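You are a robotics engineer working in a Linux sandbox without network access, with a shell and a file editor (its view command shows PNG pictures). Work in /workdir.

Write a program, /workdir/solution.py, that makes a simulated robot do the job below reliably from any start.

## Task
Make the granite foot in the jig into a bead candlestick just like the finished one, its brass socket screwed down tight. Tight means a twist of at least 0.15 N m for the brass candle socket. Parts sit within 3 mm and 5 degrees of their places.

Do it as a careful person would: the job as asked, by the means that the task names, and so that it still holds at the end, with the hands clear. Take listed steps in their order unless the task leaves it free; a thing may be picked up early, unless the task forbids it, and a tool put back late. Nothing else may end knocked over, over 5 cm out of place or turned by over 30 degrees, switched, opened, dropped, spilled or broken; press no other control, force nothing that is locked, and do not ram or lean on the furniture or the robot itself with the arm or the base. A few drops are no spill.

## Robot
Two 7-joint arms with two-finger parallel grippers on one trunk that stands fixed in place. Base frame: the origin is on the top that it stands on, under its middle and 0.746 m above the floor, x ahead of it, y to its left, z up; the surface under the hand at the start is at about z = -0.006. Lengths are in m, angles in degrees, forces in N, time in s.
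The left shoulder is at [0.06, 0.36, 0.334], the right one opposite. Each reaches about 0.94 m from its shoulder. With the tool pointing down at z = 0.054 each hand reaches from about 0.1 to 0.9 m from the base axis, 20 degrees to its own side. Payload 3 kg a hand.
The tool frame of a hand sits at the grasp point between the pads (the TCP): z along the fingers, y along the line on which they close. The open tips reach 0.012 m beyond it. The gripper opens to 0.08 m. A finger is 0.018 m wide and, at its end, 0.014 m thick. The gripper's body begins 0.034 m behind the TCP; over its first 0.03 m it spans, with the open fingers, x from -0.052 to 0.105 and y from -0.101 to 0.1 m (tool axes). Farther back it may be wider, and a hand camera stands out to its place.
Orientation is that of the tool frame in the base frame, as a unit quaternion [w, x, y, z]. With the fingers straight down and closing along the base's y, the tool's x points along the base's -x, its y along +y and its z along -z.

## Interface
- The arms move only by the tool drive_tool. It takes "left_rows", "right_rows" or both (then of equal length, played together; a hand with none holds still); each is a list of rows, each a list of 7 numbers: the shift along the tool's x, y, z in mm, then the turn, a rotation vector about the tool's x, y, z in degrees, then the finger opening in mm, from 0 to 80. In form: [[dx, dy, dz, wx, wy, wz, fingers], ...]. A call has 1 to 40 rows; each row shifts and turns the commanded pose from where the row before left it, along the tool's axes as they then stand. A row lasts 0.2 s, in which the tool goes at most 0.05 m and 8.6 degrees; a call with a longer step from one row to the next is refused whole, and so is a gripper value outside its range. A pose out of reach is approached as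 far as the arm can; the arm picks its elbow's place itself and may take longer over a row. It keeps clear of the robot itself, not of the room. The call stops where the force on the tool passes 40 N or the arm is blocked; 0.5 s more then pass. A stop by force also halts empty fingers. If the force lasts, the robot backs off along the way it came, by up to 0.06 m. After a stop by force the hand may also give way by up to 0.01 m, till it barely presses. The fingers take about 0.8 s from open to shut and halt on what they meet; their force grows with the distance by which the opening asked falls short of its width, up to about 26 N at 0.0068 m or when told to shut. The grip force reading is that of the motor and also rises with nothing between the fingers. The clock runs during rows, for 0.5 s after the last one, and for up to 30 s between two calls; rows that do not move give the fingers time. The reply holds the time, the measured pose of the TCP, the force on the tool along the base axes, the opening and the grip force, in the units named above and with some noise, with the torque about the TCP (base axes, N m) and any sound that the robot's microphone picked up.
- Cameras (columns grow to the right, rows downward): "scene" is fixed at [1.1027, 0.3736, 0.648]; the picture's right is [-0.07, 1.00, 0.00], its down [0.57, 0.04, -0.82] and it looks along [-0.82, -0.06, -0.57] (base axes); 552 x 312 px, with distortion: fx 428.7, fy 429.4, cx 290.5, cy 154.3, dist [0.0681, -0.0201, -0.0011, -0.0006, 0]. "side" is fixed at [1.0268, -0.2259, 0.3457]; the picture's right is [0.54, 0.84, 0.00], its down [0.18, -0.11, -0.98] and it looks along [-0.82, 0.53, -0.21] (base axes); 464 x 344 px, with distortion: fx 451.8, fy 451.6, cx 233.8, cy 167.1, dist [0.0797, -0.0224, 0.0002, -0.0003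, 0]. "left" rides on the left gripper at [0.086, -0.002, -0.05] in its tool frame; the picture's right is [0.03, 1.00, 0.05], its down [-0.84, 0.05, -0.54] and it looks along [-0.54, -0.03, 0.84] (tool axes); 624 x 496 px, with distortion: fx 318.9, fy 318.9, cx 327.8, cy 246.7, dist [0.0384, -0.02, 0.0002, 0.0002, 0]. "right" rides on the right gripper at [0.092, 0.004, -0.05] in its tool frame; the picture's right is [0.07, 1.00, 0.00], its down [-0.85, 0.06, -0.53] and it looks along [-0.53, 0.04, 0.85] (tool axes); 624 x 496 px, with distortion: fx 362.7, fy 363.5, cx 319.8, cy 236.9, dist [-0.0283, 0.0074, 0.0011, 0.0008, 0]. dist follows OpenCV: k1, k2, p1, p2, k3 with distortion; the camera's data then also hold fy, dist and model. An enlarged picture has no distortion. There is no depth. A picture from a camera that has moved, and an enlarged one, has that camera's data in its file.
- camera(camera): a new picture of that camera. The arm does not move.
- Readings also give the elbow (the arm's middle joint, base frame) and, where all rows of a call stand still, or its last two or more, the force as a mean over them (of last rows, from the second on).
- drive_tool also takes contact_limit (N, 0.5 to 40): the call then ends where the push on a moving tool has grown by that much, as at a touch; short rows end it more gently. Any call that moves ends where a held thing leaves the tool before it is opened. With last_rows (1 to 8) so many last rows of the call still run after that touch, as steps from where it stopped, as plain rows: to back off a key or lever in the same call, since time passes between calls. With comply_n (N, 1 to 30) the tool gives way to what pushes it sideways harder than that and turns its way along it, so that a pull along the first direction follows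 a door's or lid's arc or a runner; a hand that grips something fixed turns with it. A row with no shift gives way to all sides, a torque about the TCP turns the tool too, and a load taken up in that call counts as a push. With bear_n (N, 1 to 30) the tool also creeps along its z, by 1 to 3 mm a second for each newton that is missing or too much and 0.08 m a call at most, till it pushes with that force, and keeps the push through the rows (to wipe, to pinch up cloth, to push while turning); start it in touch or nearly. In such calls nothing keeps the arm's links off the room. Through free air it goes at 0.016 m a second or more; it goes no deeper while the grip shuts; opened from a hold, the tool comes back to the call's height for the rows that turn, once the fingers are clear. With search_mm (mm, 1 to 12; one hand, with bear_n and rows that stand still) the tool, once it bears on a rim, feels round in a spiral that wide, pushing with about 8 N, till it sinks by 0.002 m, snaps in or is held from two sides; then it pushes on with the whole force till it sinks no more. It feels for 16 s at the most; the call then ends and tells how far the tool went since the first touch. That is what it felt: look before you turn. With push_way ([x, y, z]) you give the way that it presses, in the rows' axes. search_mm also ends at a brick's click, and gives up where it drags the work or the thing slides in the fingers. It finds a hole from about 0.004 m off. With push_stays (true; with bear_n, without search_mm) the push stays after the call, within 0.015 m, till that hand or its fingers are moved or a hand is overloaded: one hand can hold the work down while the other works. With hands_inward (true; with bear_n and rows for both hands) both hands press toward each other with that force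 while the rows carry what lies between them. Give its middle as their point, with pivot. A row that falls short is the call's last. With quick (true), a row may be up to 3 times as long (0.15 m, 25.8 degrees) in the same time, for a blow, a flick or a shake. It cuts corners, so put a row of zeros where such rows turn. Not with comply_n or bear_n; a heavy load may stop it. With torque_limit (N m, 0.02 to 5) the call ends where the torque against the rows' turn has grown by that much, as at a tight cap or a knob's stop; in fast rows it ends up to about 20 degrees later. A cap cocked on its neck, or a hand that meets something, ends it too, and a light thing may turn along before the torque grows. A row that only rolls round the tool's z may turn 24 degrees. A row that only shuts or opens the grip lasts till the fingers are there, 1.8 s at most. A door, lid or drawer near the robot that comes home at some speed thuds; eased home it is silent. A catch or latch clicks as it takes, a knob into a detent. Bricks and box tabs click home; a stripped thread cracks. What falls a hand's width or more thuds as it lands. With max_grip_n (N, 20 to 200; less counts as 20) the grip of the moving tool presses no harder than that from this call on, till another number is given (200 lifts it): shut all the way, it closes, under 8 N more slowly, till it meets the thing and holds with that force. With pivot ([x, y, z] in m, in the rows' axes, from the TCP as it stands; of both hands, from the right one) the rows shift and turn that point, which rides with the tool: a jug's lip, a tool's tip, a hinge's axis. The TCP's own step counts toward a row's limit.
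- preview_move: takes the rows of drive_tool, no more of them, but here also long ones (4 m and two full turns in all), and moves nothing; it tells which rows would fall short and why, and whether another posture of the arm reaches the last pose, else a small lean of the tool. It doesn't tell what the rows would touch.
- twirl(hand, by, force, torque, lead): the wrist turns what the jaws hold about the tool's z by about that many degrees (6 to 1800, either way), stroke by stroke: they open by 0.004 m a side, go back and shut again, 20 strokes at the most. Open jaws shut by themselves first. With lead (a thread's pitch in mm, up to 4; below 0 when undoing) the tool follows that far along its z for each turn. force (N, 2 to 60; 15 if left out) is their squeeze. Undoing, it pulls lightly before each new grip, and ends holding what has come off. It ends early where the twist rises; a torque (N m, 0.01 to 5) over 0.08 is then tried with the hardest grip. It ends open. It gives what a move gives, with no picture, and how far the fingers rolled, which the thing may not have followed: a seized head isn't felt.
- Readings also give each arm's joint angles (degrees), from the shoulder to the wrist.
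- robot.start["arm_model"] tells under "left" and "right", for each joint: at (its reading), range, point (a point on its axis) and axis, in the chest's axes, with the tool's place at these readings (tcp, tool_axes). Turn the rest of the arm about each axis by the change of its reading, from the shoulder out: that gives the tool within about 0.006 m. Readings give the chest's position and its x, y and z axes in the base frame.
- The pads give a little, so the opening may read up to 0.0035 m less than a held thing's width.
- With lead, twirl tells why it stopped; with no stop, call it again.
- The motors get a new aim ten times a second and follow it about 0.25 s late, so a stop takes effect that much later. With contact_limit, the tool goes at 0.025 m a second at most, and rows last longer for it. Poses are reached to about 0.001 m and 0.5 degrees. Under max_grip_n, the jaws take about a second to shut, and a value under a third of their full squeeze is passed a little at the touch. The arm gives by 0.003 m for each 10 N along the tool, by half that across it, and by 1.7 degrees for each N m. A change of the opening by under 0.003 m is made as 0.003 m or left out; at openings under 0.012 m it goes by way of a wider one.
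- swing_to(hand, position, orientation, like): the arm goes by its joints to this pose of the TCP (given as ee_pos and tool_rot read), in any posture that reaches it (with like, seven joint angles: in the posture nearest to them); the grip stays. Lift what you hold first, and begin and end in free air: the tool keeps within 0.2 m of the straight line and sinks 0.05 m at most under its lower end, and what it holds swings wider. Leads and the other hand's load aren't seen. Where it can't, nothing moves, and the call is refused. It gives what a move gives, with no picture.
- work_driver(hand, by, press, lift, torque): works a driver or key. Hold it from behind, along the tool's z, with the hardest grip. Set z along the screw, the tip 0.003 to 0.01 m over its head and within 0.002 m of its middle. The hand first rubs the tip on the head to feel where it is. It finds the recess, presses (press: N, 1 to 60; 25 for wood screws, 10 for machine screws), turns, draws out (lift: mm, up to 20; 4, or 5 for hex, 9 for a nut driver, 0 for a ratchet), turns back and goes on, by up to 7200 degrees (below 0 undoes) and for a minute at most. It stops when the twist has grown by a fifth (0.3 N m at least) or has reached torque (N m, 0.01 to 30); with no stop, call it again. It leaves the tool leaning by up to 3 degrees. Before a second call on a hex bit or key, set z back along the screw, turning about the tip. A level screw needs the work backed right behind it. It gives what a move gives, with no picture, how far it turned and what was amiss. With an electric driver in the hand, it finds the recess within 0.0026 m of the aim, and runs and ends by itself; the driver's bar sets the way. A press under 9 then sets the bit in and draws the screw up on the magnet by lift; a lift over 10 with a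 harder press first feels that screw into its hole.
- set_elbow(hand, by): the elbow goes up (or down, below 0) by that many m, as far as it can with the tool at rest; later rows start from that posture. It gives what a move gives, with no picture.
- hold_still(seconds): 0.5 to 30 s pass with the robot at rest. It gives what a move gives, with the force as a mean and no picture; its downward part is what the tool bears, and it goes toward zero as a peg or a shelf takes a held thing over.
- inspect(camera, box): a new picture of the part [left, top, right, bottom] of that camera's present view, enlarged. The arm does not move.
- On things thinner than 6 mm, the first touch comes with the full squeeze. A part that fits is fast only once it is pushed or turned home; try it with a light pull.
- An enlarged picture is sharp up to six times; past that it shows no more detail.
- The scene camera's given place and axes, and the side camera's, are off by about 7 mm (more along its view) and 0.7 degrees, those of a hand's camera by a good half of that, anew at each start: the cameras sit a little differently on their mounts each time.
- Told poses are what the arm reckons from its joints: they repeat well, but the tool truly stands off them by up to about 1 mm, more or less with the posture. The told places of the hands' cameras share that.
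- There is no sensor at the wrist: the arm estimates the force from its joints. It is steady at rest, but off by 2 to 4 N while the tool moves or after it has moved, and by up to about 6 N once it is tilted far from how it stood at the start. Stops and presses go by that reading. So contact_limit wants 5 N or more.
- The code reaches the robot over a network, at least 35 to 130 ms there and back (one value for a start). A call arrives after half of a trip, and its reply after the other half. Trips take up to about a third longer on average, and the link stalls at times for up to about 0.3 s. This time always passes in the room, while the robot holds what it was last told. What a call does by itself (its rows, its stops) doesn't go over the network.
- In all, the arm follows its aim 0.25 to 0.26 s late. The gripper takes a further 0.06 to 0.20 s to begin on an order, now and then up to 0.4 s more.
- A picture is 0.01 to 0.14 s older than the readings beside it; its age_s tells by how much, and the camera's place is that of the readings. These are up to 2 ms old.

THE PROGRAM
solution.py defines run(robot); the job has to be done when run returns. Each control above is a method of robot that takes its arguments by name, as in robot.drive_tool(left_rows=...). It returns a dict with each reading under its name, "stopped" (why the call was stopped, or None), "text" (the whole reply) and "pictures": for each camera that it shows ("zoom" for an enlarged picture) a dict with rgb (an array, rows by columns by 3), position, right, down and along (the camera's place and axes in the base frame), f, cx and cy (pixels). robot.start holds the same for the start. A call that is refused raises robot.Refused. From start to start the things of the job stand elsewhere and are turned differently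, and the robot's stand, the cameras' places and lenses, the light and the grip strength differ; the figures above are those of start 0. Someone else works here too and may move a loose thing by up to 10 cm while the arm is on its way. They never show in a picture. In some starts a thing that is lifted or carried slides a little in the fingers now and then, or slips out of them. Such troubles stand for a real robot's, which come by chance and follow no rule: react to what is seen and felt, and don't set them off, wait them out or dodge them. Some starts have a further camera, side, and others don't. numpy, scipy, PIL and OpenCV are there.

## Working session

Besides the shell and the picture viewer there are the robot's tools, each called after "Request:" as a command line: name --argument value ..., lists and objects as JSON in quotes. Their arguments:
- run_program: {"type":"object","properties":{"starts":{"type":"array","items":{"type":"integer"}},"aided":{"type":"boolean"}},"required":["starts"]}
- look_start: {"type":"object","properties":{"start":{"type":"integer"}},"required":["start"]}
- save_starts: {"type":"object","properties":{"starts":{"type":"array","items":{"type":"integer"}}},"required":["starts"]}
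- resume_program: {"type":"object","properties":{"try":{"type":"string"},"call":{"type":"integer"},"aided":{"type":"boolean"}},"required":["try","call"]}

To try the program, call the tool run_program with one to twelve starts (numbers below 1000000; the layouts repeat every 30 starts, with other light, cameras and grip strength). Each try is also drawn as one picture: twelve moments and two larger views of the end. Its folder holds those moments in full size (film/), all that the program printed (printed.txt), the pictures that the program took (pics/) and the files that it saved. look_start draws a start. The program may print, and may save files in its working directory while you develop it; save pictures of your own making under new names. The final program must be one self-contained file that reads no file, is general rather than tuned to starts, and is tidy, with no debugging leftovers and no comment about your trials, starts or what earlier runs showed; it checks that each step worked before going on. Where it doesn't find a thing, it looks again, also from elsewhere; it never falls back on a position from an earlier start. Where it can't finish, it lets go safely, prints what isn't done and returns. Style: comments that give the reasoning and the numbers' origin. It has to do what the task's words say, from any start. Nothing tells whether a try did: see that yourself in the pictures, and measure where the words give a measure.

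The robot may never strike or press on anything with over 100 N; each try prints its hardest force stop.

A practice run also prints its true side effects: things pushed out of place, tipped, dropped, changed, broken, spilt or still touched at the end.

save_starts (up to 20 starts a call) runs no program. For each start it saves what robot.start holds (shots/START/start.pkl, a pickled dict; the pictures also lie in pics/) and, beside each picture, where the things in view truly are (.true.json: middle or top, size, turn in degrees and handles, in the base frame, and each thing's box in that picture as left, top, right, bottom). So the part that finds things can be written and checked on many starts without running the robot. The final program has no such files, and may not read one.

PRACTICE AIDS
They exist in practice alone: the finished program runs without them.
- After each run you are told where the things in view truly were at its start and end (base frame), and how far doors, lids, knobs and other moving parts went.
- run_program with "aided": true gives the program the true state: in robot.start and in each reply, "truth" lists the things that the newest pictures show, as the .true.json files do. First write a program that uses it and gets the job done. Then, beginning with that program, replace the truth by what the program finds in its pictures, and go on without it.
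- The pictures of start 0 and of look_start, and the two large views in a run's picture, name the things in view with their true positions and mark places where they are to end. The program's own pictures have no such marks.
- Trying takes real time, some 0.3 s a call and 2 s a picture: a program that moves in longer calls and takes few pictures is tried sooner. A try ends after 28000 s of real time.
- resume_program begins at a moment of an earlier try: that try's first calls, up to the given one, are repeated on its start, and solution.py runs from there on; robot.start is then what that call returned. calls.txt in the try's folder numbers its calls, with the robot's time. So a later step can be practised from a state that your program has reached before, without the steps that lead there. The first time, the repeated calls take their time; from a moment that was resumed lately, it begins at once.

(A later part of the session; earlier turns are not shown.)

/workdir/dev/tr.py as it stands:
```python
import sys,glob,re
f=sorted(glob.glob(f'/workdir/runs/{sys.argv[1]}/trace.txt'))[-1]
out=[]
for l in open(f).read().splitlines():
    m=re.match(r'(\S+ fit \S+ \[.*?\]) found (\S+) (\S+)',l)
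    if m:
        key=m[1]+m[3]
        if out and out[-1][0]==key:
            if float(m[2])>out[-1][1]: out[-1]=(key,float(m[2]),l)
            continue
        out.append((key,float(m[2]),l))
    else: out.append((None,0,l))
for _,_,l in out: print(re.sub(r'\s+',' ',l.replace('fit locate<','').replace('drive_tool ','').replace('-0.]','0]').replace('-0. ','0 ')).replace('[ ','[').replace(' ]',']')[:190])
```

```bash
cd /workdir/dev; python tr.py 034_start90 2>/dev/null | grep -v "confirm\|colour" | sed -n '/added pan/,/added socket/p' | grep -v "scan\|clutter\|look down\|fit_resting" | cut -c1-170; echo;  python tr.py 034_start80 2>/dev/null | sed -n '/added pan/,/added socket/p' | grep "put the\|held\|hole\|thread" | cut -c1-170
```

```text
468/125 == added pan
481/130 went grip the socket part left cost 11.2 tilt -16 True [20. 20. -2. 142. 145. -27. -44.] gap 2.6 
483/130 fingers<pick at [373.8 367.1 84.] w 40.7 g 0.1 F [0.8, 0.1, 0.3] 
488/131 feel<pick at [375.7 380.1 18.8] w 40.7 g 0.0 F [-0.8, 0.3, -1.5] 
490/131 fingers<pick at [375.7 380.2 18.6] w 28.1 g 17.6 F [-0.6, 0.5, -1.3] 
493/131 !! call<swing swing_to was refused: it found no way there; nothing moved
493/131 !! missed swing left [-1. -8. 2. 140. 68. 43. -18.] now [15. 20. 4. 143. 141. -27. -40.]
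493/131 !! call<swing swing_to was refused: it found no way there; nothing moved
493/131 !! missed swing left [15. -12. 2. 142. 85. 20. -5.] now [15. 20. 4. 143. 141. -27. -40.]
493/131 !! call<swing swing_to was refused: it found no way there; nothing moved
493/131 !! missed swing left [15. -11. 2. 145. 94. 16. -57.] now [15. 20. 4. 143. 141. -27. -40.]
493/131 !! call<swing swing_to was refused: it found no way there; nothing moved
493/131 !! missed swing left [2. 15. 4. 134. 98. 12. -22.] now [15. 20. 4. 143. 141. -27. -40.]
493/131 !! travel<travel the left arm would not swing there
495/131 !! call<swing swing_to was refused: it found no way there; nothing moved
495/131 !! missed swing left [6. 19. 3. 132. 58. 43. -28.] now [13. 17. 5. 139. 131. -19. -47.]
495/131 !! call<swing swing_to was refused: it found no way there; nothing moved
495/131 !! missed swing left [-1. 6. 4. 134. 79. 25. -37.] now [13. 17. 5. 139. 131. -19. -47.]
495/131 !! call<swing swing_to was refused: it found no way there; nothing moved
495/131 !! missed swing left [20. -14. 3. 138. 56. 41. -51.] now [13. 17. 5. 139. 131. -19. -47.]
504/131 went put the socket part on the rod left cost 2.4 tilt 74 345 [-2. 22. 2. 125. -16. 106. -8.] gap 9.6 
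506/133 put_on_rod [131, 132] found 0.73 thread at [290.6 421.2 156.3] axis [0 0. 1.] s 1.013 err [-0.4 -0.8 -0.9]
506/134 locate_held [133] found 0.51 socket at [345. 374. 170.4] axis [0 0.02 1.] s 1.004 err [0. 0. -0.6]
528/134 feel_for_hole<put_on_rod at [300.6 419.1 176.1] w 28.1 g 17.5 F [1.2, 0.1, 0.5] stopped in row 3 (left hand): it sank and bears again, or is held from 
528/134 !! put_on_rod<add the socket part stopped 9.5 mm past the rod's tip
534/134 went put the socket part on the rod left cost 1.8 tilt 73 60 [-42. 17. 0 133. 18. 102. 10.] gap 9.2 
537/136 put_on_rod [134, 135] found 0.66 thread at [291.4 421.6 157.2] axis [0 0 1.] s 1.001 err [0.4 -0.4 -0.1]
537/137 locate_held [136] found 0.49 socket at [349.9 461.9 176.9] axis [-0.01 0 1.] s 1.004 err [-0.1 -0.1 -0.1]
561/137 feel_for_hole<put_on_rod at [295.6 430.4 171.7] w 27.8 g 17.6 F [-1.4, 1.1, 8.1] 
561/137 !! put_on_rod<add the socket part stopped 7.4 mm past the rod's tip
563/137 !! go<put_on_rod could not get into place to put the socket part on the rod: no posture is clear
563/137 !! go<put_on_rod could not get into place to put the socket part on the rod: no posture is clear
563/137 !! go<put_on_rod could not get into place to put the socket part on the rod: no posture is clear
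563/138 locate_held [137] found 0.52 socket at [290.5 420.3 229.8] axis [0. -0.01 1.] s 1.002 err [0.5 0.3 -0.2]
580/138 went put the socket part down left cost 0.7 tilt -16 None [21. 12. -1. 145. 7. 39. -170.] gap 45.0 
583/138 feel<put_down at [436.3 211.7 19.] w 27.8 g 17.3 F [0.2, -0.1, 0.2] stopped in row 14 (left hand): the force on the tool changed by as muc 
585/138 fingers<release at [435.4 212.1 18.9] w 39.8 g 0.0 F [0.3, 0.2, 0.6] 
601/143 went grip the socket part left cost 1.9 tilt 40 True [24. 26. -7. 123. 12. 70. 4.] gap 45.0 
603/143 fingers<pick at [451.1 216.9 76.5] w 39.8 g 0.0 F [-0.2, -0.5, -0.5] 
607/144 feel<pick at [451.8 214.4 10.8] w 39.8 g 0.1 F [0.8, 0.5, -0.9] 
609/144 fingers<pick at [451.8 214.4 10.9] w 28.1 g 17.3 F [0.8, 0.5, -0.8] 
618/144 went put the socket part on the rod left cost 2.0 tilt -49 180 [-9. -13. 3. 142. -4. 99. -185.] gap 13.1 
620/146 put_on_rod [144, 145] found 0.80 thread at [290.2 421.7 157.1] axis [0 0 1.] s 1.013 err [0.2 0.7 -0.1]
620/147 locate_held [146] found 0.63 socket at [318. 452.6 266.3] axis [0.02 0. 1.] s 0.999 err [0 -0.4 0.3]
644/147 feel_for_hole<put_on_rod at [291.5 421.7 186.7] w 28.1 g 17.3 F [3.9, -2.4, 7.2] 
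645/147 fingers<release at [291.7 421.5 186.7] w 40.0 g 0.0 F [0.7, 0.6, 0.3] 
651/148 on_seat [147] found 0.73 socket at [290. 421.9 176.] axis [0 0 1.] s 1.004 err [0. 0.9 0.]
651/148 == added socket

579/153 went put the socket part on the rod right cost 2.7 tilt 90 315 [18. 32. 2. 128. 65. 98. 19.] gap 10.1 
581/155 put_on_rod [153, 154] found 0.44 thread at [280.7 -11.4 149.] axis [0. 0 1.] s 0.979 err [-0.3 0.6 -0.3]
581/156 locate_held [155] found 0.56 socket at [317. -77. 137.7] axis [0.01 0 1.] s 0.955 err [0. 0. 1.7]
605/156 feel_for_hole<put_on_rod at [285.2 -15.1 181.2] w 27.1 g 17.8 F [1.3, 0.7, 2.4] 
610/156 went put the socket part on the rod right cost 2.4 tilt 89 315 [-11. 35. 30. 129. 56. 85. 25.] gap 11.9 
612/158 put_on_rod [156, 157] found 0.44 thread at [280.1 -11.8 149.2] axis [0. 0 1.] s 0.979 err [-0.9 0.2 -0.2]
612/159 locate_held [158] found 0.55 socket at [318.2 -77.7 136.8] axis [0. 0. 1.] s 0.943 err [1.2 -0.7 2.8]
636/159 feel_for_hole<put_on_rod at [284.2 -17. 179.9] w 27.1 g 17.9 F [4.5, 4.7, 3.6] 
643/159 went put the socket part on the rod right cost 2.4 tilt 89 90 [61. 61. 20. 72. -29. 140. -5.] gap 13.2 
645/161 put_on_rod [159, 160] found 0.43 thread at [280.3 -12.4 149.7] axis [0. 0 1.] s 0.968 err [-0.7 0.6 0.3]
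645/162 locate_held [161] found 0.49 socket at [302.4 58.8 138.7] axis [0 0 1.] s 0.944 err [-0.6 1.8 3.7]
670/162 feel_for_hole<put_on_rod at [279.8 -6.2 179.2] w 27.1 g 18.0 F [3.5, -0.7, 6.9] 
675/162 went put the socket part on the rod right cost 2.1 tilt 90 30 [44. 64. 4. 64. 24. 139. 22.] gap 9.7 
677/164 put_on_rod [162, 163] found 0.66 thread at [279.9 -13. 149.5] axis [0 0 1.] s 0.984 err [-0.1 0. 0.2]
677/165 locate_held [164] found 0.55 socket at [353.4 5.2 139.5] axis [0.01 0. 1.] s 0.943 err [0.4 1.2 3.5]
701/165 feel_for_hole<put_on_rod at [284.8 -9.8 178.4] w 27.1 g 17.8 F [3.5, 0.5, 5.4] 
```

```bash
cd /workdir && wc -l src/*.py && cat src/60_job.py
```

```text
    80 src/00_head.py
   308 src/10_arm.py
   196 src/20_vision.py
   223 src/30_shapes.py
   185 src/35_find.py
   309 src/40_rig.py
   356 src/50_bench.py
   482 src/60_job.py
  2139 total


# ---------------------------------------------------------------------------
# The job
# ---------------------------------------------------------------------------

PAD_MIDDLE = np.array([0.001, 0, 0.0045])   # in the tool frame; a part held here stays in the camera's view
GRIP_SHARE = {"blue": 0.7, "pan": 0.9, "socket": 0.7}   # height of the widest place, if not half way
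TILT_RANGE = (-28, 52)  # beyond it, the camera or the hand's body would touch the table
GRIP_TILTS = (48, 40, 24, 12, 0, -12, -24)      # from about 35 on, the rod passes beside the hand's body
FINGER_ROOM = 0.012     # opening beyond a part's width
HOVER = 0.065           # over a grip: clear of all loose things, with the part in the camera's view
SOCKET_SINKS = 4 * MM   # over the rod's tip, before its thread bites
STEPS = 24              # at most, for one part; with no setback it takes two or three
OFFERS = 5              # to the rod at most, in one grip
PITCH = 0.8             # mm, an M5 thread
TIGHT = (0.25, 0.18)    # N m, wanted and least: over the 0.15 asked by more than the reading's error
CLUTCH_N = (23, 32)     # usual and hardest; the pads slip on the socket at about 0.013 N m for each N of grip


def width_of(held):
    return held.height if abs(held.axis[1]) > 0.7 else 2 * held.radius


def tool_with(held):
    """Balls round the hand as it lets go of this part."""
    return hand_balls(width_of(held) + FINGER_ROOM)


def rotation_for(axis, goal, yaw):
    """The tool rotation with this yaw that turns an axis in its frame to goal (up, or along the yaw)."""
    tilt = np.degrees(np.arctan2(axis[0], -axis[2]) + np.arctan2(goal @ heading(yaw), goal[2]))
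    rotation = tool_rotation(yaw, tilt)
    return Rotation.align_vectors(goal, rotation @ axis)[0].as_matrix() @ rotation


class Builder:
    def __init__(self, robot):
        self.rig = Rig(robot)
        self.bench = Bench(self.rig)
        self.held = None        # the part in the hand, in its tool frame
        self.gripped_with = None    # the tool's rotation when it was picked up
        self.stops = 0          # how often it has stopped on the rod's tip
        self.way_up = {}        # -1 for a bead that the sample has upside down

    @property
    def hand(self):
        return self.bench.hand

    def note_setback(self, setback):
        """The next try is to come from elsewhere, if that is not much worse."""
        print(f"Setback: {setback}.")
        self.rig.unlucky = np.vstack([self.rig.unlucky, self.rig.last_goal])

    def persist(self, step, *arguments):
        """Try a step up to five times."""
        for _ in range(4):
            try:
                return step(*arguments)
            except Setback as setback:
                self.note_setback(setback)
        return step(*arguments)

    def release(self):
        self.held = None
        self.rig.fingers(self.hand, self.rig.width(self.hand) + FINGER_ROOM)

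    # Picking up

    def grip_option(self, body, rooms, yaw, tilt, slant, higher):
        """The way down to a part with this turn of the hand, or None if the pads would not hold it.
        A way that slants gets under the mast's bracket, and a higher grip over the jig's plate."""
        rotation = tool_rotation(yaw, tilt)
        across = abs(body.axis @ rotation[:, 1])
        by_ends = across > 0.98
        widest = body.at(0.5 if by_ends else GRIP_SHARE.get(body.name, 0.5))
        position = widest - rotation @ PAD_MIDDLE
        tips = np.abs(rotation[2]) @ [0.009, 0, 0.012]
        level = self.bench.level_at(body.middle)
        position[2] = max(position[2], level + tips + 1.5 * MM) + higher
        if (across < 0.2 or by_ends) and position[2] - tips < max(widest[2] - 2.5 * MM, level + 2 * MM):
            return Option(rooms[int(by_ends)], line(position + HOVER * (UP + slant * heading(yaw)), position, rotation),
                          1.5 * abs(slant) + 500 * higher + 5 * min(across, 1 - across))

    def grip_options(self, body, clutter, slack=0.0):
        """Ways to grip a lying or standing part. Each is priced with the way onto the rod that it allows;
        one that allows none only serves to fetch the part to a better place."""
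        lie = np.degrees(np.arctan2(body.axis[1], body.axis[0]))
        for hand in HANDS:
            tools = [np.vstack([hand_balls(width + FINGER_ROOM) - [0, 0, 0, slack], [*PAD_MIDDLE, 0.01]])
                     for width in (2 * body.radius, body.height)]
            rooms = [self.bench.room(hand, tool, body.name, clutter) for tool in tools]
            # In a crowd only a narrow range of grips is clear, so more are tried round the roomiest ones.
            grips = grid_points(lie + np.arange(0, 360, 15), GRIP_TILTS, (0, -0.8, 0.8), (0, 4 * MM))
            tried = []
            for spread in (1, 0.7, 0.5, 0.3):
                for grip in grips:
                    if option := self.grip_option(body, rooms, *grip):
                        tried.append((option.room.hand_gap(option.poses), grip, option))
                tried.sort(key=lambda entry: -entry[0])
                grips = np.array([grip for _, grip, _ in tried[:30] * 5]).reshape(-1, 4)
                grips = np.clip(grips + spread * self.rig.rng.normal(0, [8, 8, 0.4, 2 * MM], grips.shape),
                                [-np.inf, TILT_RANGE[0], -1.2, 0], [np.inf, TILT_RANGE[1], 1.2, 8 * MM])
                grips[:, 1] = np.round(grips[:, 1] / 4) * 4
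            onward = {}
            for gap, (_, tilt, _, _), option in tried:
                if gap < 0:
                    break
                held = self.as_gripped(body, *option.poses[-1])
                key = round(np.degrees(np.arctan2(*held.axis[::2])) / 4), held.axis[1]
                if key not in onward:
                    ways = [] if held.axis[1] else self.rod_options(hand, held, 30)
                    onward[key] = next(self.rig.workable(ways, afresh=True), None)
                # Turning a part over takes the hand from one end of its range of tilts to the other.
                detour = 10 + self.upside_down(body) * (20 - abs(tilt - np.mean(TILT_RANGE)) / 2)
                direct = onward[key] is not None
                cost = option.cost + (onward[key].cost if direct else detour) + 2 * max(1.5 * slack - gap, 0) / MM
                yield replace(option, cost=cost, detail=direct)

    @staticmethod
    def as_gripped(body, position, rotation):
        """A part in the tool frame once the pads have centred and squared it.
        A bead that is the same both ways has its top at whichever end is handier."""
        held = body.within(position, rotation)
        axis = unit(held.axis * ([0, 1, 0] if abs(held.axis[1]) > 0.7 else [1, 0, 1]))
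        flip = held.name in SAME_BOTH_WAYS and axis @ [0.2, 0, -1] < 0
        return replace(held, middle=held.middle * [1, 0, 1], axis=-axis if flip else axis)

    def pick(self, name):
        """Take a part from the table. Returns whether it is held so that it can go onto the rod."""
        rig, bench = self.rig, self.bench
        body = bench.find(name)
        for _ in range(3):
            try:
                option = bench.go(self.grip_options(body, bench.clutter), f"grip the {name} part")
            except Setback:
                # What looked like clutter may be mere shade, the part may lie far out, and the hand
                # is some mm slimmer than the balls round it. It goes down slowly, so a touch will tell.
                bench.patches.append((body.middle, 0.2))
                option = bench.go(self.grip_options(body, NO_BALLS, 4 * MM), f"grip the {name} part")
            width = width_of(self.as_gripped(body, *option.poses[-1]))
            rig.fingers(self.hand, width + FINGER_ROOM)
            planned, (body, found) = body, bench.confirm(self.hand, body)
            if found < SEEN:
                raise Setback(f"the {name} part is no longer where it was seen")
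            bench.note(body)
            if apart(body.middle, planned.middle) < 5 * MM and abs(body.axis @ planned.axis) > 0.99:
                break
        else:
            raise Setback(f"the {name} part does not keep still")
        off = at_height(body.middle - planned.middle, 0)
        (hover, _), (position, rotation) = option.poses[0], option.poses[-1]
        rig.move(self.hand, hover + off, rotation)
        if rig.feel(self.hand, position + off, rotation) > 3 * MM:
            raise Setback(f"the hand touched something on its way down to the {name} part")
        if name == "pan" and self.upside_down(body):    # its rim is on the table, so the tips have to go right down
            rig.feel(self.hand, position + off - 8 * MM * UP, rotation)
            rig.move(self.hand, rig.pose(self.hand)[0] + 0.5 * MM * UP, rotation)
        rig.fingers(self.hand, 0)
        shut = rig.width(self.hand)
        if abs(shut + 1.5 * MM - width) > 3.5 * MM:     # the pads give a little
            rig.fingers(self.hand, width + FINGER_ROOM)
            raise Setback(f"the fingers shut to {shut / MM:.0f} mm, which is not the {name} part's width")
        self.held, self.gripped_with, self.stops = self.as_gripped(body, *rig.pose(self.hand)), rotation, 0
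        bench.leave()
        return option.detail

    def look_at_held(self):
        """Parts may slide and tip between the pads, so the camera is asked how the part sits now."""
        pose = self.rig.pose(self.hand)
        body = self.held.moved(*pose)
        view = self.rig.close_up(self.hand, body.middle, max(body.radius, body.height / 2) + 0.016)
        seen, found = locate_held(view, body, body.at(GRIP_SHARE.get(body.name, 0.5)), pose[1][:, 1])
        if found < SEEN:
            raise Setback(f"the {body.name} part is not seen clearly in the hand")
        self.held = seen.within(*pose)

    # Putting down

    def free_spots(self):
        """The best free places to pick a part up from again, each with the share of plain grips that are easy there.
        Only places between things that have been seen on the table are surely on it."""
        bench = self.bench
        blocks = bench.blocks(self.held.name) + TRUNK_BLOCKS + BASE_PLATES
        things = np.array([block.middle for block in blocks] + bench.ever_taken)
        spots = at_height(bench.middle, bench.table) + shifts_within(0.03, 0.36)
        spots = np.vstack([spots[Delaunay(things[:, :2]).find_simplex(spots[:, :2]) >= 0], bench.ever_taken])
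        balls = np.column_stack([spots, np.zeros(len(spots))])
        gaps = np.min([block.gap(balls) - 0.4 * min(block.top, 0.2) for block in blocks]
                      + [apart(spots, ball) - 0.03 for ball in bench.wide_clutter], 0)
        rooms = [bench.room(hand, tool_with(self.held), self.held.name) for hand in HANDS]
        grips, rated = grid_points(range(0, 360, 30), (0, 40)), []
        for gap, spot in well_apart(zip(gaps, spots), 0.06)[:16]:
            if gap >= min(gaps.max(), 0.04):
                options = [Option(room, line(spot + 0.08 * UP, spot + 0.02 * UP, tool_rotation(*grip)), detail=index)
                           for room in rooms for index, grip in enumerate(grips)]
                easy = itertools.takewhile(lambda option: option.cost < 3, self.rig.workable(options, afresh=True))
                rated.append((len({option.detail for option in easy}) / len(grips), spot))
        return well_apart(rated, 0.06)[:5]

    def put_down(self, turn_over=False):
        """Set the part on a free place: as it was picked up or, to turn it over, a quarter turn on.
        From there a bead is picked up the right way round, and the pan topples onto its underside."""
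        rig, bench = self.rig, self.bench
        with contextlib.suppress(Setback):      # failing that, the table is found by touch
            self.look_at_held()
        held, lay, yaws = self.held, bench.loose[self.held.name], range(0, 360, 30)
        room = bench.room(self.hand, tool_with(held), held.name, bench.wide_clutter)
        if turn_over:
            rotations = [rotation_for(held.axis, side * heading(yaw), yaw) for yaw in yaws for side in (-1, 1)]
        elif abs(lay.axis[2]) > 0.95:
            rotations = [rotation_for(held.axis, lay.axis, yaw) for yaw in yaws]
        else:
            rotations = [turn(UP, yaw) @ self.gripped_with for yaw in yaws]
        options = []
        for (ease, spot), rotation in itertools.product(self.free_spots(), rotations):
            standing = abs(rotation[2] @ held.axis) > 0.95
            position = spot + (held.height / 2 if standing else held.radius) * UP - rotation @ held.middle
            # A hand that leans far cannot get quite down to the table, and lets go just over it.
            short = max(bench.table - position[2] - (room.tool[:, :3] @ rotation[2] - room.tool[:, 3]).min(), 0)
            if short < 0.03:
                poses = line(position + (short + HOVER) * UP, position + short * UP, rotation)
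                options.append(Option(room, poses, 10 * (1 - ease) + 200 * short))
        position, rotation = bench.go(options, f"put the {held.name} part down").poses[-1]
        if rig.feel(self.hand, position - MM * UP, rotation) > 0.012:
            raise Setback(f"something is in the way where the {held.name} part was to be put down")
        bench.loose[held.name] = held.moved(*rig.pose(self.hand))
        self.release()
        bench.leave()

    # Threading

    def seated(self, name):
        """A part as it will sit on the rod; the socket as it sits before it is screwed down."""
        bench = self.bench
        body = Body(name, SHAPES[name], None, self.way_up.get(name, 1) * UP, bench.scale)
        bottom = bench.post.at(0)[2] + COLLAR.height * bench.scale + sum(below.height for below in bench.stack)
        if name == "socket":
            bottom = bench.post.at(1)[2] - SOCKET_SINKS
        body.middle = at_height(bench.post.middle, bottom + body.height / 2)
        return body

    def onto_tip(self, held, yaw):
        """The tool pose that stands the held part upright with its bore's mouth on the rod's tip."""
        axis = self.way_up.get(held.name, 1) * held.axis
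        rotation = rotation_for(axis, UP, yaw)
        return self.bench.post.at(1) - rotation @ (held.middle - axis * held.height / 2), rotation

    def way_down(self, held, pose):
        """How far the part can be lowered from the tip: to its seat, or till the rod nears the hand."""
        tip = self.bench.post.at(1)
        balls = carried(pose_frames([pose]), tool_with(held))[0]
        over = balls[apart(balls, tip) < balls[:, 3] + THREAD.radius + 2.5 * MM]
        seat = self.seated(held.name)
        return min([tip[2] - seat.middle[2] + seat.height / 2, *(over[:, 2] - over[:, 3] - tip[2] - 4 * MM)])

    def rod_options(self, hand, held, yaw_step=15):
        """Ways onto the rod: two poses from which the camera sees its tip past the part, then over it and down."""
        bench = self.bench
        room = bench.room(hand, tool_with(held), held.name)
        room.blocks = [block for block in room.blocks if block.radius != THREAD.radius]     # way_down minds the rod
        tip, seat, options = bench.post.at(1), self.seated(held.name), []
        for yaw in range(0, 360, yaw_step):
            position, rotation = self.onto_tip(held, yaw)
            depth = self.way_down(held, (position, rotation))
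            tilt = np.degrees(np.arctan2(rotation[2, 0], -rotation[2, 2]))
            # Lines of sight 8 to 34 degrees off the fingers' direction are in the picture and pass the part.
            # Within 60 degrees of the vertical they also pass the pan's rim.
            sight = np.clip(tilt, 8, 34)
            if abs(tilt - sight) <= 60:
                ahead = self.rig.mounted[hand].eye + turn([0, 1, 0], -sight) @ [0, 0, 0.15]
                looks = [tip - rotation @ (ahead + [0, side * 0.025, 0]) for side in (-1, 1)]
                over = position + 0.02 * UP
                poses = [(place, rotation) for place in (*looks, at_height(looks[1], max(looks[1][2], over[2])))]
                fall = tip[2] - depth - (seat.middle[2] - seat.height / 2)
                options.append(Option(room, poses + line(over, position - depth * UP, rotation),
                                      70 * fall + abs(tilt - 25) / 60, yaw))
        return options

    def put_on_rod(self):
        rig, bench, hand, name = self.rig, self.bench, self.hand, self.held.name
        option = bench.go(self.rod_options(hand, self.held), f"put the {name} part on the rod")
        # The foot has play in its jig and the arm's error changes with its posture,
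        # so the tip is sighted anew by the hand that is about to use it.
        thread = Body("thread", TIP, bench.post.at(1 - TIP.height / POST.height / 2), UP, bench.scale)
        views = [rig.close_up(hand, thread.middle, 0.012)]
        rig.move(hand, *option.poses[1])
        views.append(rig.close_up(hand, thread.middle, 0.012))
        thread, found = locate(views, [thread], 0.4 * MM, shifts_within(0.4 * MM, 4 * MM, 1.6 * MM), 8, shift=(3, 3, 1), grow=0.02)
        if found < SEEN:
            raise Setback("the rod's tip is not seen clearly")
        off = thread.at(1) - bench.post.at(1)

        self.look_at_held()
        position, rotation = self.onto_tip(self.held, option.detail)
        if angle_between(rotation[:, 2], option.poses[0][1][:, 2]) > 8:
            raise Setback(f"the {name} part has tipped in the fingers")
        depth = self.way_down(self.held, (position, rotation))
        # One picture tells a part's distance less well than its direction. So after
        # a stop on the bore's rim, the next aims lie a little nearer and a little further.
        position += off + (0, -1.5, 1.5)[self.stops % 3] * MM * heading(option.detail)
        rig.move(hand, *option.poses[2])
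        rig.move(hand, position + 0.015 * UP, rotation)
        bench.way_out.insert(0, at_height(position, thread.middle[2] + 0.07))   # over a socket on the rod
        rig.move(hand, position + 0.004 * UP, rotation, speed=0.02)
        if name == "socket":    # it sinks too little to tell a miss by, and would topple unless it is right home
            rig.feel_for_hole(hand)
        else:
            rig.feel(hand, position - (depth + MM) * UP, rotation)
        sunk = position[2] - rig.pose(hand)[0][2]
        if not min(depth - 2.7 * MM, 6 * MM) < sunk < depth + 3.2 * MM:
            self.stops += 1
            raise Setback(f"the {name} part stopped {sunk / MM:.1f} mm past the rod's tip")
        self.release()
        bench.leave()
        rig.move(hand, at_height(option.poses[1][0], rig.pose(hand)[0][2]), rotation)

    def on_seat(self, name, hand=None):
        """The part as this hand sees it on its seat, or as it is seen from two sides; else None.
        A bead more or less under it would make 20 mm."""
        seat = self.seated(name)
        hands = [hand] if hand else self.bench.from_two_sides(seat.middle, 0.24)
        views = [self.rig.close_up(hand, seat.middle, seat.radius + 0.018) for hand in hands]
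        body, found = locate(views, [seat], MM, shifts_within(MM, 2 * MM, 5 * MM), lean=2, grow=0.01)
        # From one side the bead below can pass for this one in all but colour; from two, the outline is enough.
        right = found > SEEN and colour_match(views, body) > RIGHT_COLOUR or found > SURE and len(views) > 1
        return body if right and np.linalg.norm(body.middle - seat.middle) < 7 * MM else None

    def add(self, name):
        """Get one part onto the rod, going on from wherever a setback leaves it."""
        bench = self.bench
        offers = 0      # how often it has been taken to the rod since it last lay on the table
        searches = 0    # how often the whole table has been searched for it in vain
        for _ in itertools.takewhile(lambda _: searches < 2, range(STEPS)):
            try:
                bench.leave()
                if self.held is None:
                    if (offers or searches) and self.on_seat(name):
                        break
                    offers = 0 if self.pick(name) else OFFERS
                elif offers == OFFERS:      # this grip will not do
                    self.put_down(turn_over=self.upside_down(bench.loose[name]))
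                    offers = 0
                else:
                    offers += 1
                    self.put_on_rod()
                    if self.on_seat(name, self.hand):
                        break
            except Slipped:
                print(f"The {name} part slipped out of the fingers.")
                self.held = None
                self.rig.fingers(self.hand, 0.04)
            except Setback as setback:
                self.note_setback(setback)
                searches += isinstance(setback, Missing)
        else:
            raise GivenUp(f"the {name} part could not be put on")
        bench.loose.pop(name, None)
        bench.stack.append(self.seated(name))
        self.rig.unlucky = self.rig.unlucky[:0]

    def upside_down(self, body):
        return body.name not in SAME_BOTH_WAYS and self.way_up.get(body.name, 1) * body.axis[2] < -0.95

    # Screwing down

    def screw_options(self, grip, opening):
        """Ways to swing the hand round the rod's axis, in strokes as long as the room allows.
        Close to a shoulder the hand cannot stand upright, so there it has to lean."""
        for hand in HANDS:
            room = self.bench.room(hand, hand_balls(opening))
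            for yaw, tilt, stroke in itertools.product(range(0, 360, 15), range(-60, 61, 15), (150, 105, 75, 45)):
                poses = line(grip + 0.05 * UP, grip, tool_rotation(yaw, tilt))
                poses += [(grip, tool_rotation(yaw - turned, tilt)) for turned in range(15, stroke + 1, 15)]
                yield Option(room, poses, 300 / stroke + abs(tilt) / 20, stroke)

    def roll_socket(self, grip, rotation, stroke, overdue):
        """One stroke of an upright hand. Its wrist alone turns, and stops at the twist asked for."""
        torque = float(np.interp(overdue, (0, 1), TIGHT))
        stopped = self.rig.call("twirl", hand=self.hand, by=stroke, torque=torque, lead=PITCH)
        self.rig.roll_to(self.hand, grip, rotation)
        return "torque asked" in (stopped or "")

    def swing_socket(self, grip, rotation, stroke, overdue):
        """One stroke of a leaning hand. The whole arm moves, and its friction swamps the torque reading.
        So the pads serve as a slipping clutch, and the twist is what the reading loses when they open."""
        rig, hand = self.rig, self.hand
        opening = rig.opening[hand]
        rig.fingers(hand, 0, float(np.interp(overdue, (0, 1), CLUTCH_N)))
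        try:
            rig.move(hand, grip, turn(UP, -stroke) @ rotation)
            twist = rig.twist(hand)
        finally:
            rig.fingers(hand, opening)
        twist -= rig.twist(hand)
        rig.move(hand, grip, rotation)
        return twist > min(TIGHT)

    def screw_down(self):
        rig, bench = self.rig, self.bench
        pan, socket = bench.stack[-2:]
        lowest = pan.at(0)[2] + PAN_FLOOR * bench.scale
        opening, grip = 2 * socket.radius + FINGER_ROOM, socket.at(1) - 8 * MM * UP
        option = bench.go(self.screw_options(grip, opening), "screw the socket down")
        hand, stroke, rotation = self.hand, option.detail, option.poses[0][1]
        rig.fingers(hand, opening, NO_LIMIT)
        views = [rig.close_up(hand, socket.middle, 0.03)]
        seen, found = locate(views, [socket], MM, shifts_within(MM, 4 * MM), shift=(3, 3, 0.5), lean=3, grow=0.005)
        if found < SEEN:
            raise Setback("the socket is not seen on the rod")
        grip = at_height(seen.at(0.1), grip[2])     # a socket that leans is set upright by the grip
        rig.move(hand, grip + 0.03 * UP, rotation)
        if rig.feel(hand, grip, rotation) > 3 * MM:
            raise Setback("the fingers touched the socket on their way down")
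        turn_socket = self.roll_socket if rotation[2, 2] < -0.999 else self.swing_socket
        turns, tight = 0, []
        while sum(tight[-3:]) < 2:      # one reading may mislead, so the twist has to be felt twice
            # The 4 to 6 mm of free thread take under 8 turns. Beyond that the pads must be slipping.
            overdue = (turns - 8) / 3
            if overdue > 1.5:
                raise Setback("the socket turns without getting tight")
            sunk = min(stroke / 360 * PITCH * MM, socket.at(0)[2] - lowest)
            socket.middle, grip, turns = socket.middle - sunk * UP, grip - sunk * UP, turns + stroke / 360
            tight.append(turn_socket(grip, rotation, stroke, overdue))
        bench.leave()

    def fix_socket(self):
        """Till its thread bites, the socket sits loose on the rod; after a setback it may have to be put on anew."""
        stack = self.bench.stack
        if stack[-1].name != "socket":
            self.add("socket")
        seen = self.on_seat("socket")
        if not seen:
            stack.pop()
            raise Setback("the socket is no longer seen on the rod")
        stack[-1].middle[2] = seen.middle[2]
        self.screw_down()

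    def check_whole(self, beads):
        """Read the new candlestick the way the sample was read, and see that the socket is down on the pan."""
        bench = self.bench
        pan, socket = bench.stack[-2:]
        crown = Body("crown", CROWN, pan.at(0) + CROWN.height * bench.scale / 2 * UP, UP, bench.scale)
        if [bead.name for bead in bench.read_candlestick(crown, bench.plate().top)] != [bead.name for bead in beads]:
            raise Setback("the beads do not look like the sample's")
        socket = replace(socket, middle=crown.at(1) - socket.height / 2 * UP)
        views = [self.rig.close_up(hand, crown.middle, 0.04) for hand in bench.from_two_sides(crown.middle, 0.24)]
        seen, found = locate(views, [socket], MM, shifts_within(MM, 2 * MM, 6 * MM), lean=3, grow=0.02)
        if found < SEEN or np.linalg.norm(seen.middle - socket.middle) > 3 * MM or angle_between(seen.axis, UP) > 5:
            raise Setback("the socket is not seen down on the pan")

    def finish(self):
        """Let go safely and take both hands clear."""
        with contextlib.suppress(Setback, Slipped):
            self.bench.leave()
            if self.held:
                self.persist(self.put_down)
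        for step in (self.bench.leave, *(partial(self.bench.rest, hand) for hand in HANDS)):
            with contextlib.suppress(Setback, Slipped):
                self.persist(step)


def run(robot):
    builder = Builder(robot)
    bench, persist = builder.bench, builder.persist
    undone = ["beads", "pan", "socket and its tightening", "final check"]
    try:
        bench.find_candlesticks(persist(bench.check_cameras))
        persist(bench.measure_foot)
        beads = persist(bench.read_candlestick, bench.sample, bench.table)
        builder.way_up = {bead.name: bead.axis[2] for bead in beads}
        undone[:1] = [bead.name for bead in beads]
        for name in undone[:-2]:
            builder.add(name)
            undone.pop(0)
        persist(builder.fix_socket)
        undone.pop(0)
        persist(builder.check_whole, beads)
        print("The candlestick is built and its socket is tight.")
    except Exception as trouble:    # whatever it is, the hands still have to get clear
        print(f"Stopped because {trouble}. Not done: {', '.join(undone)}.")
    builder.finish()
```

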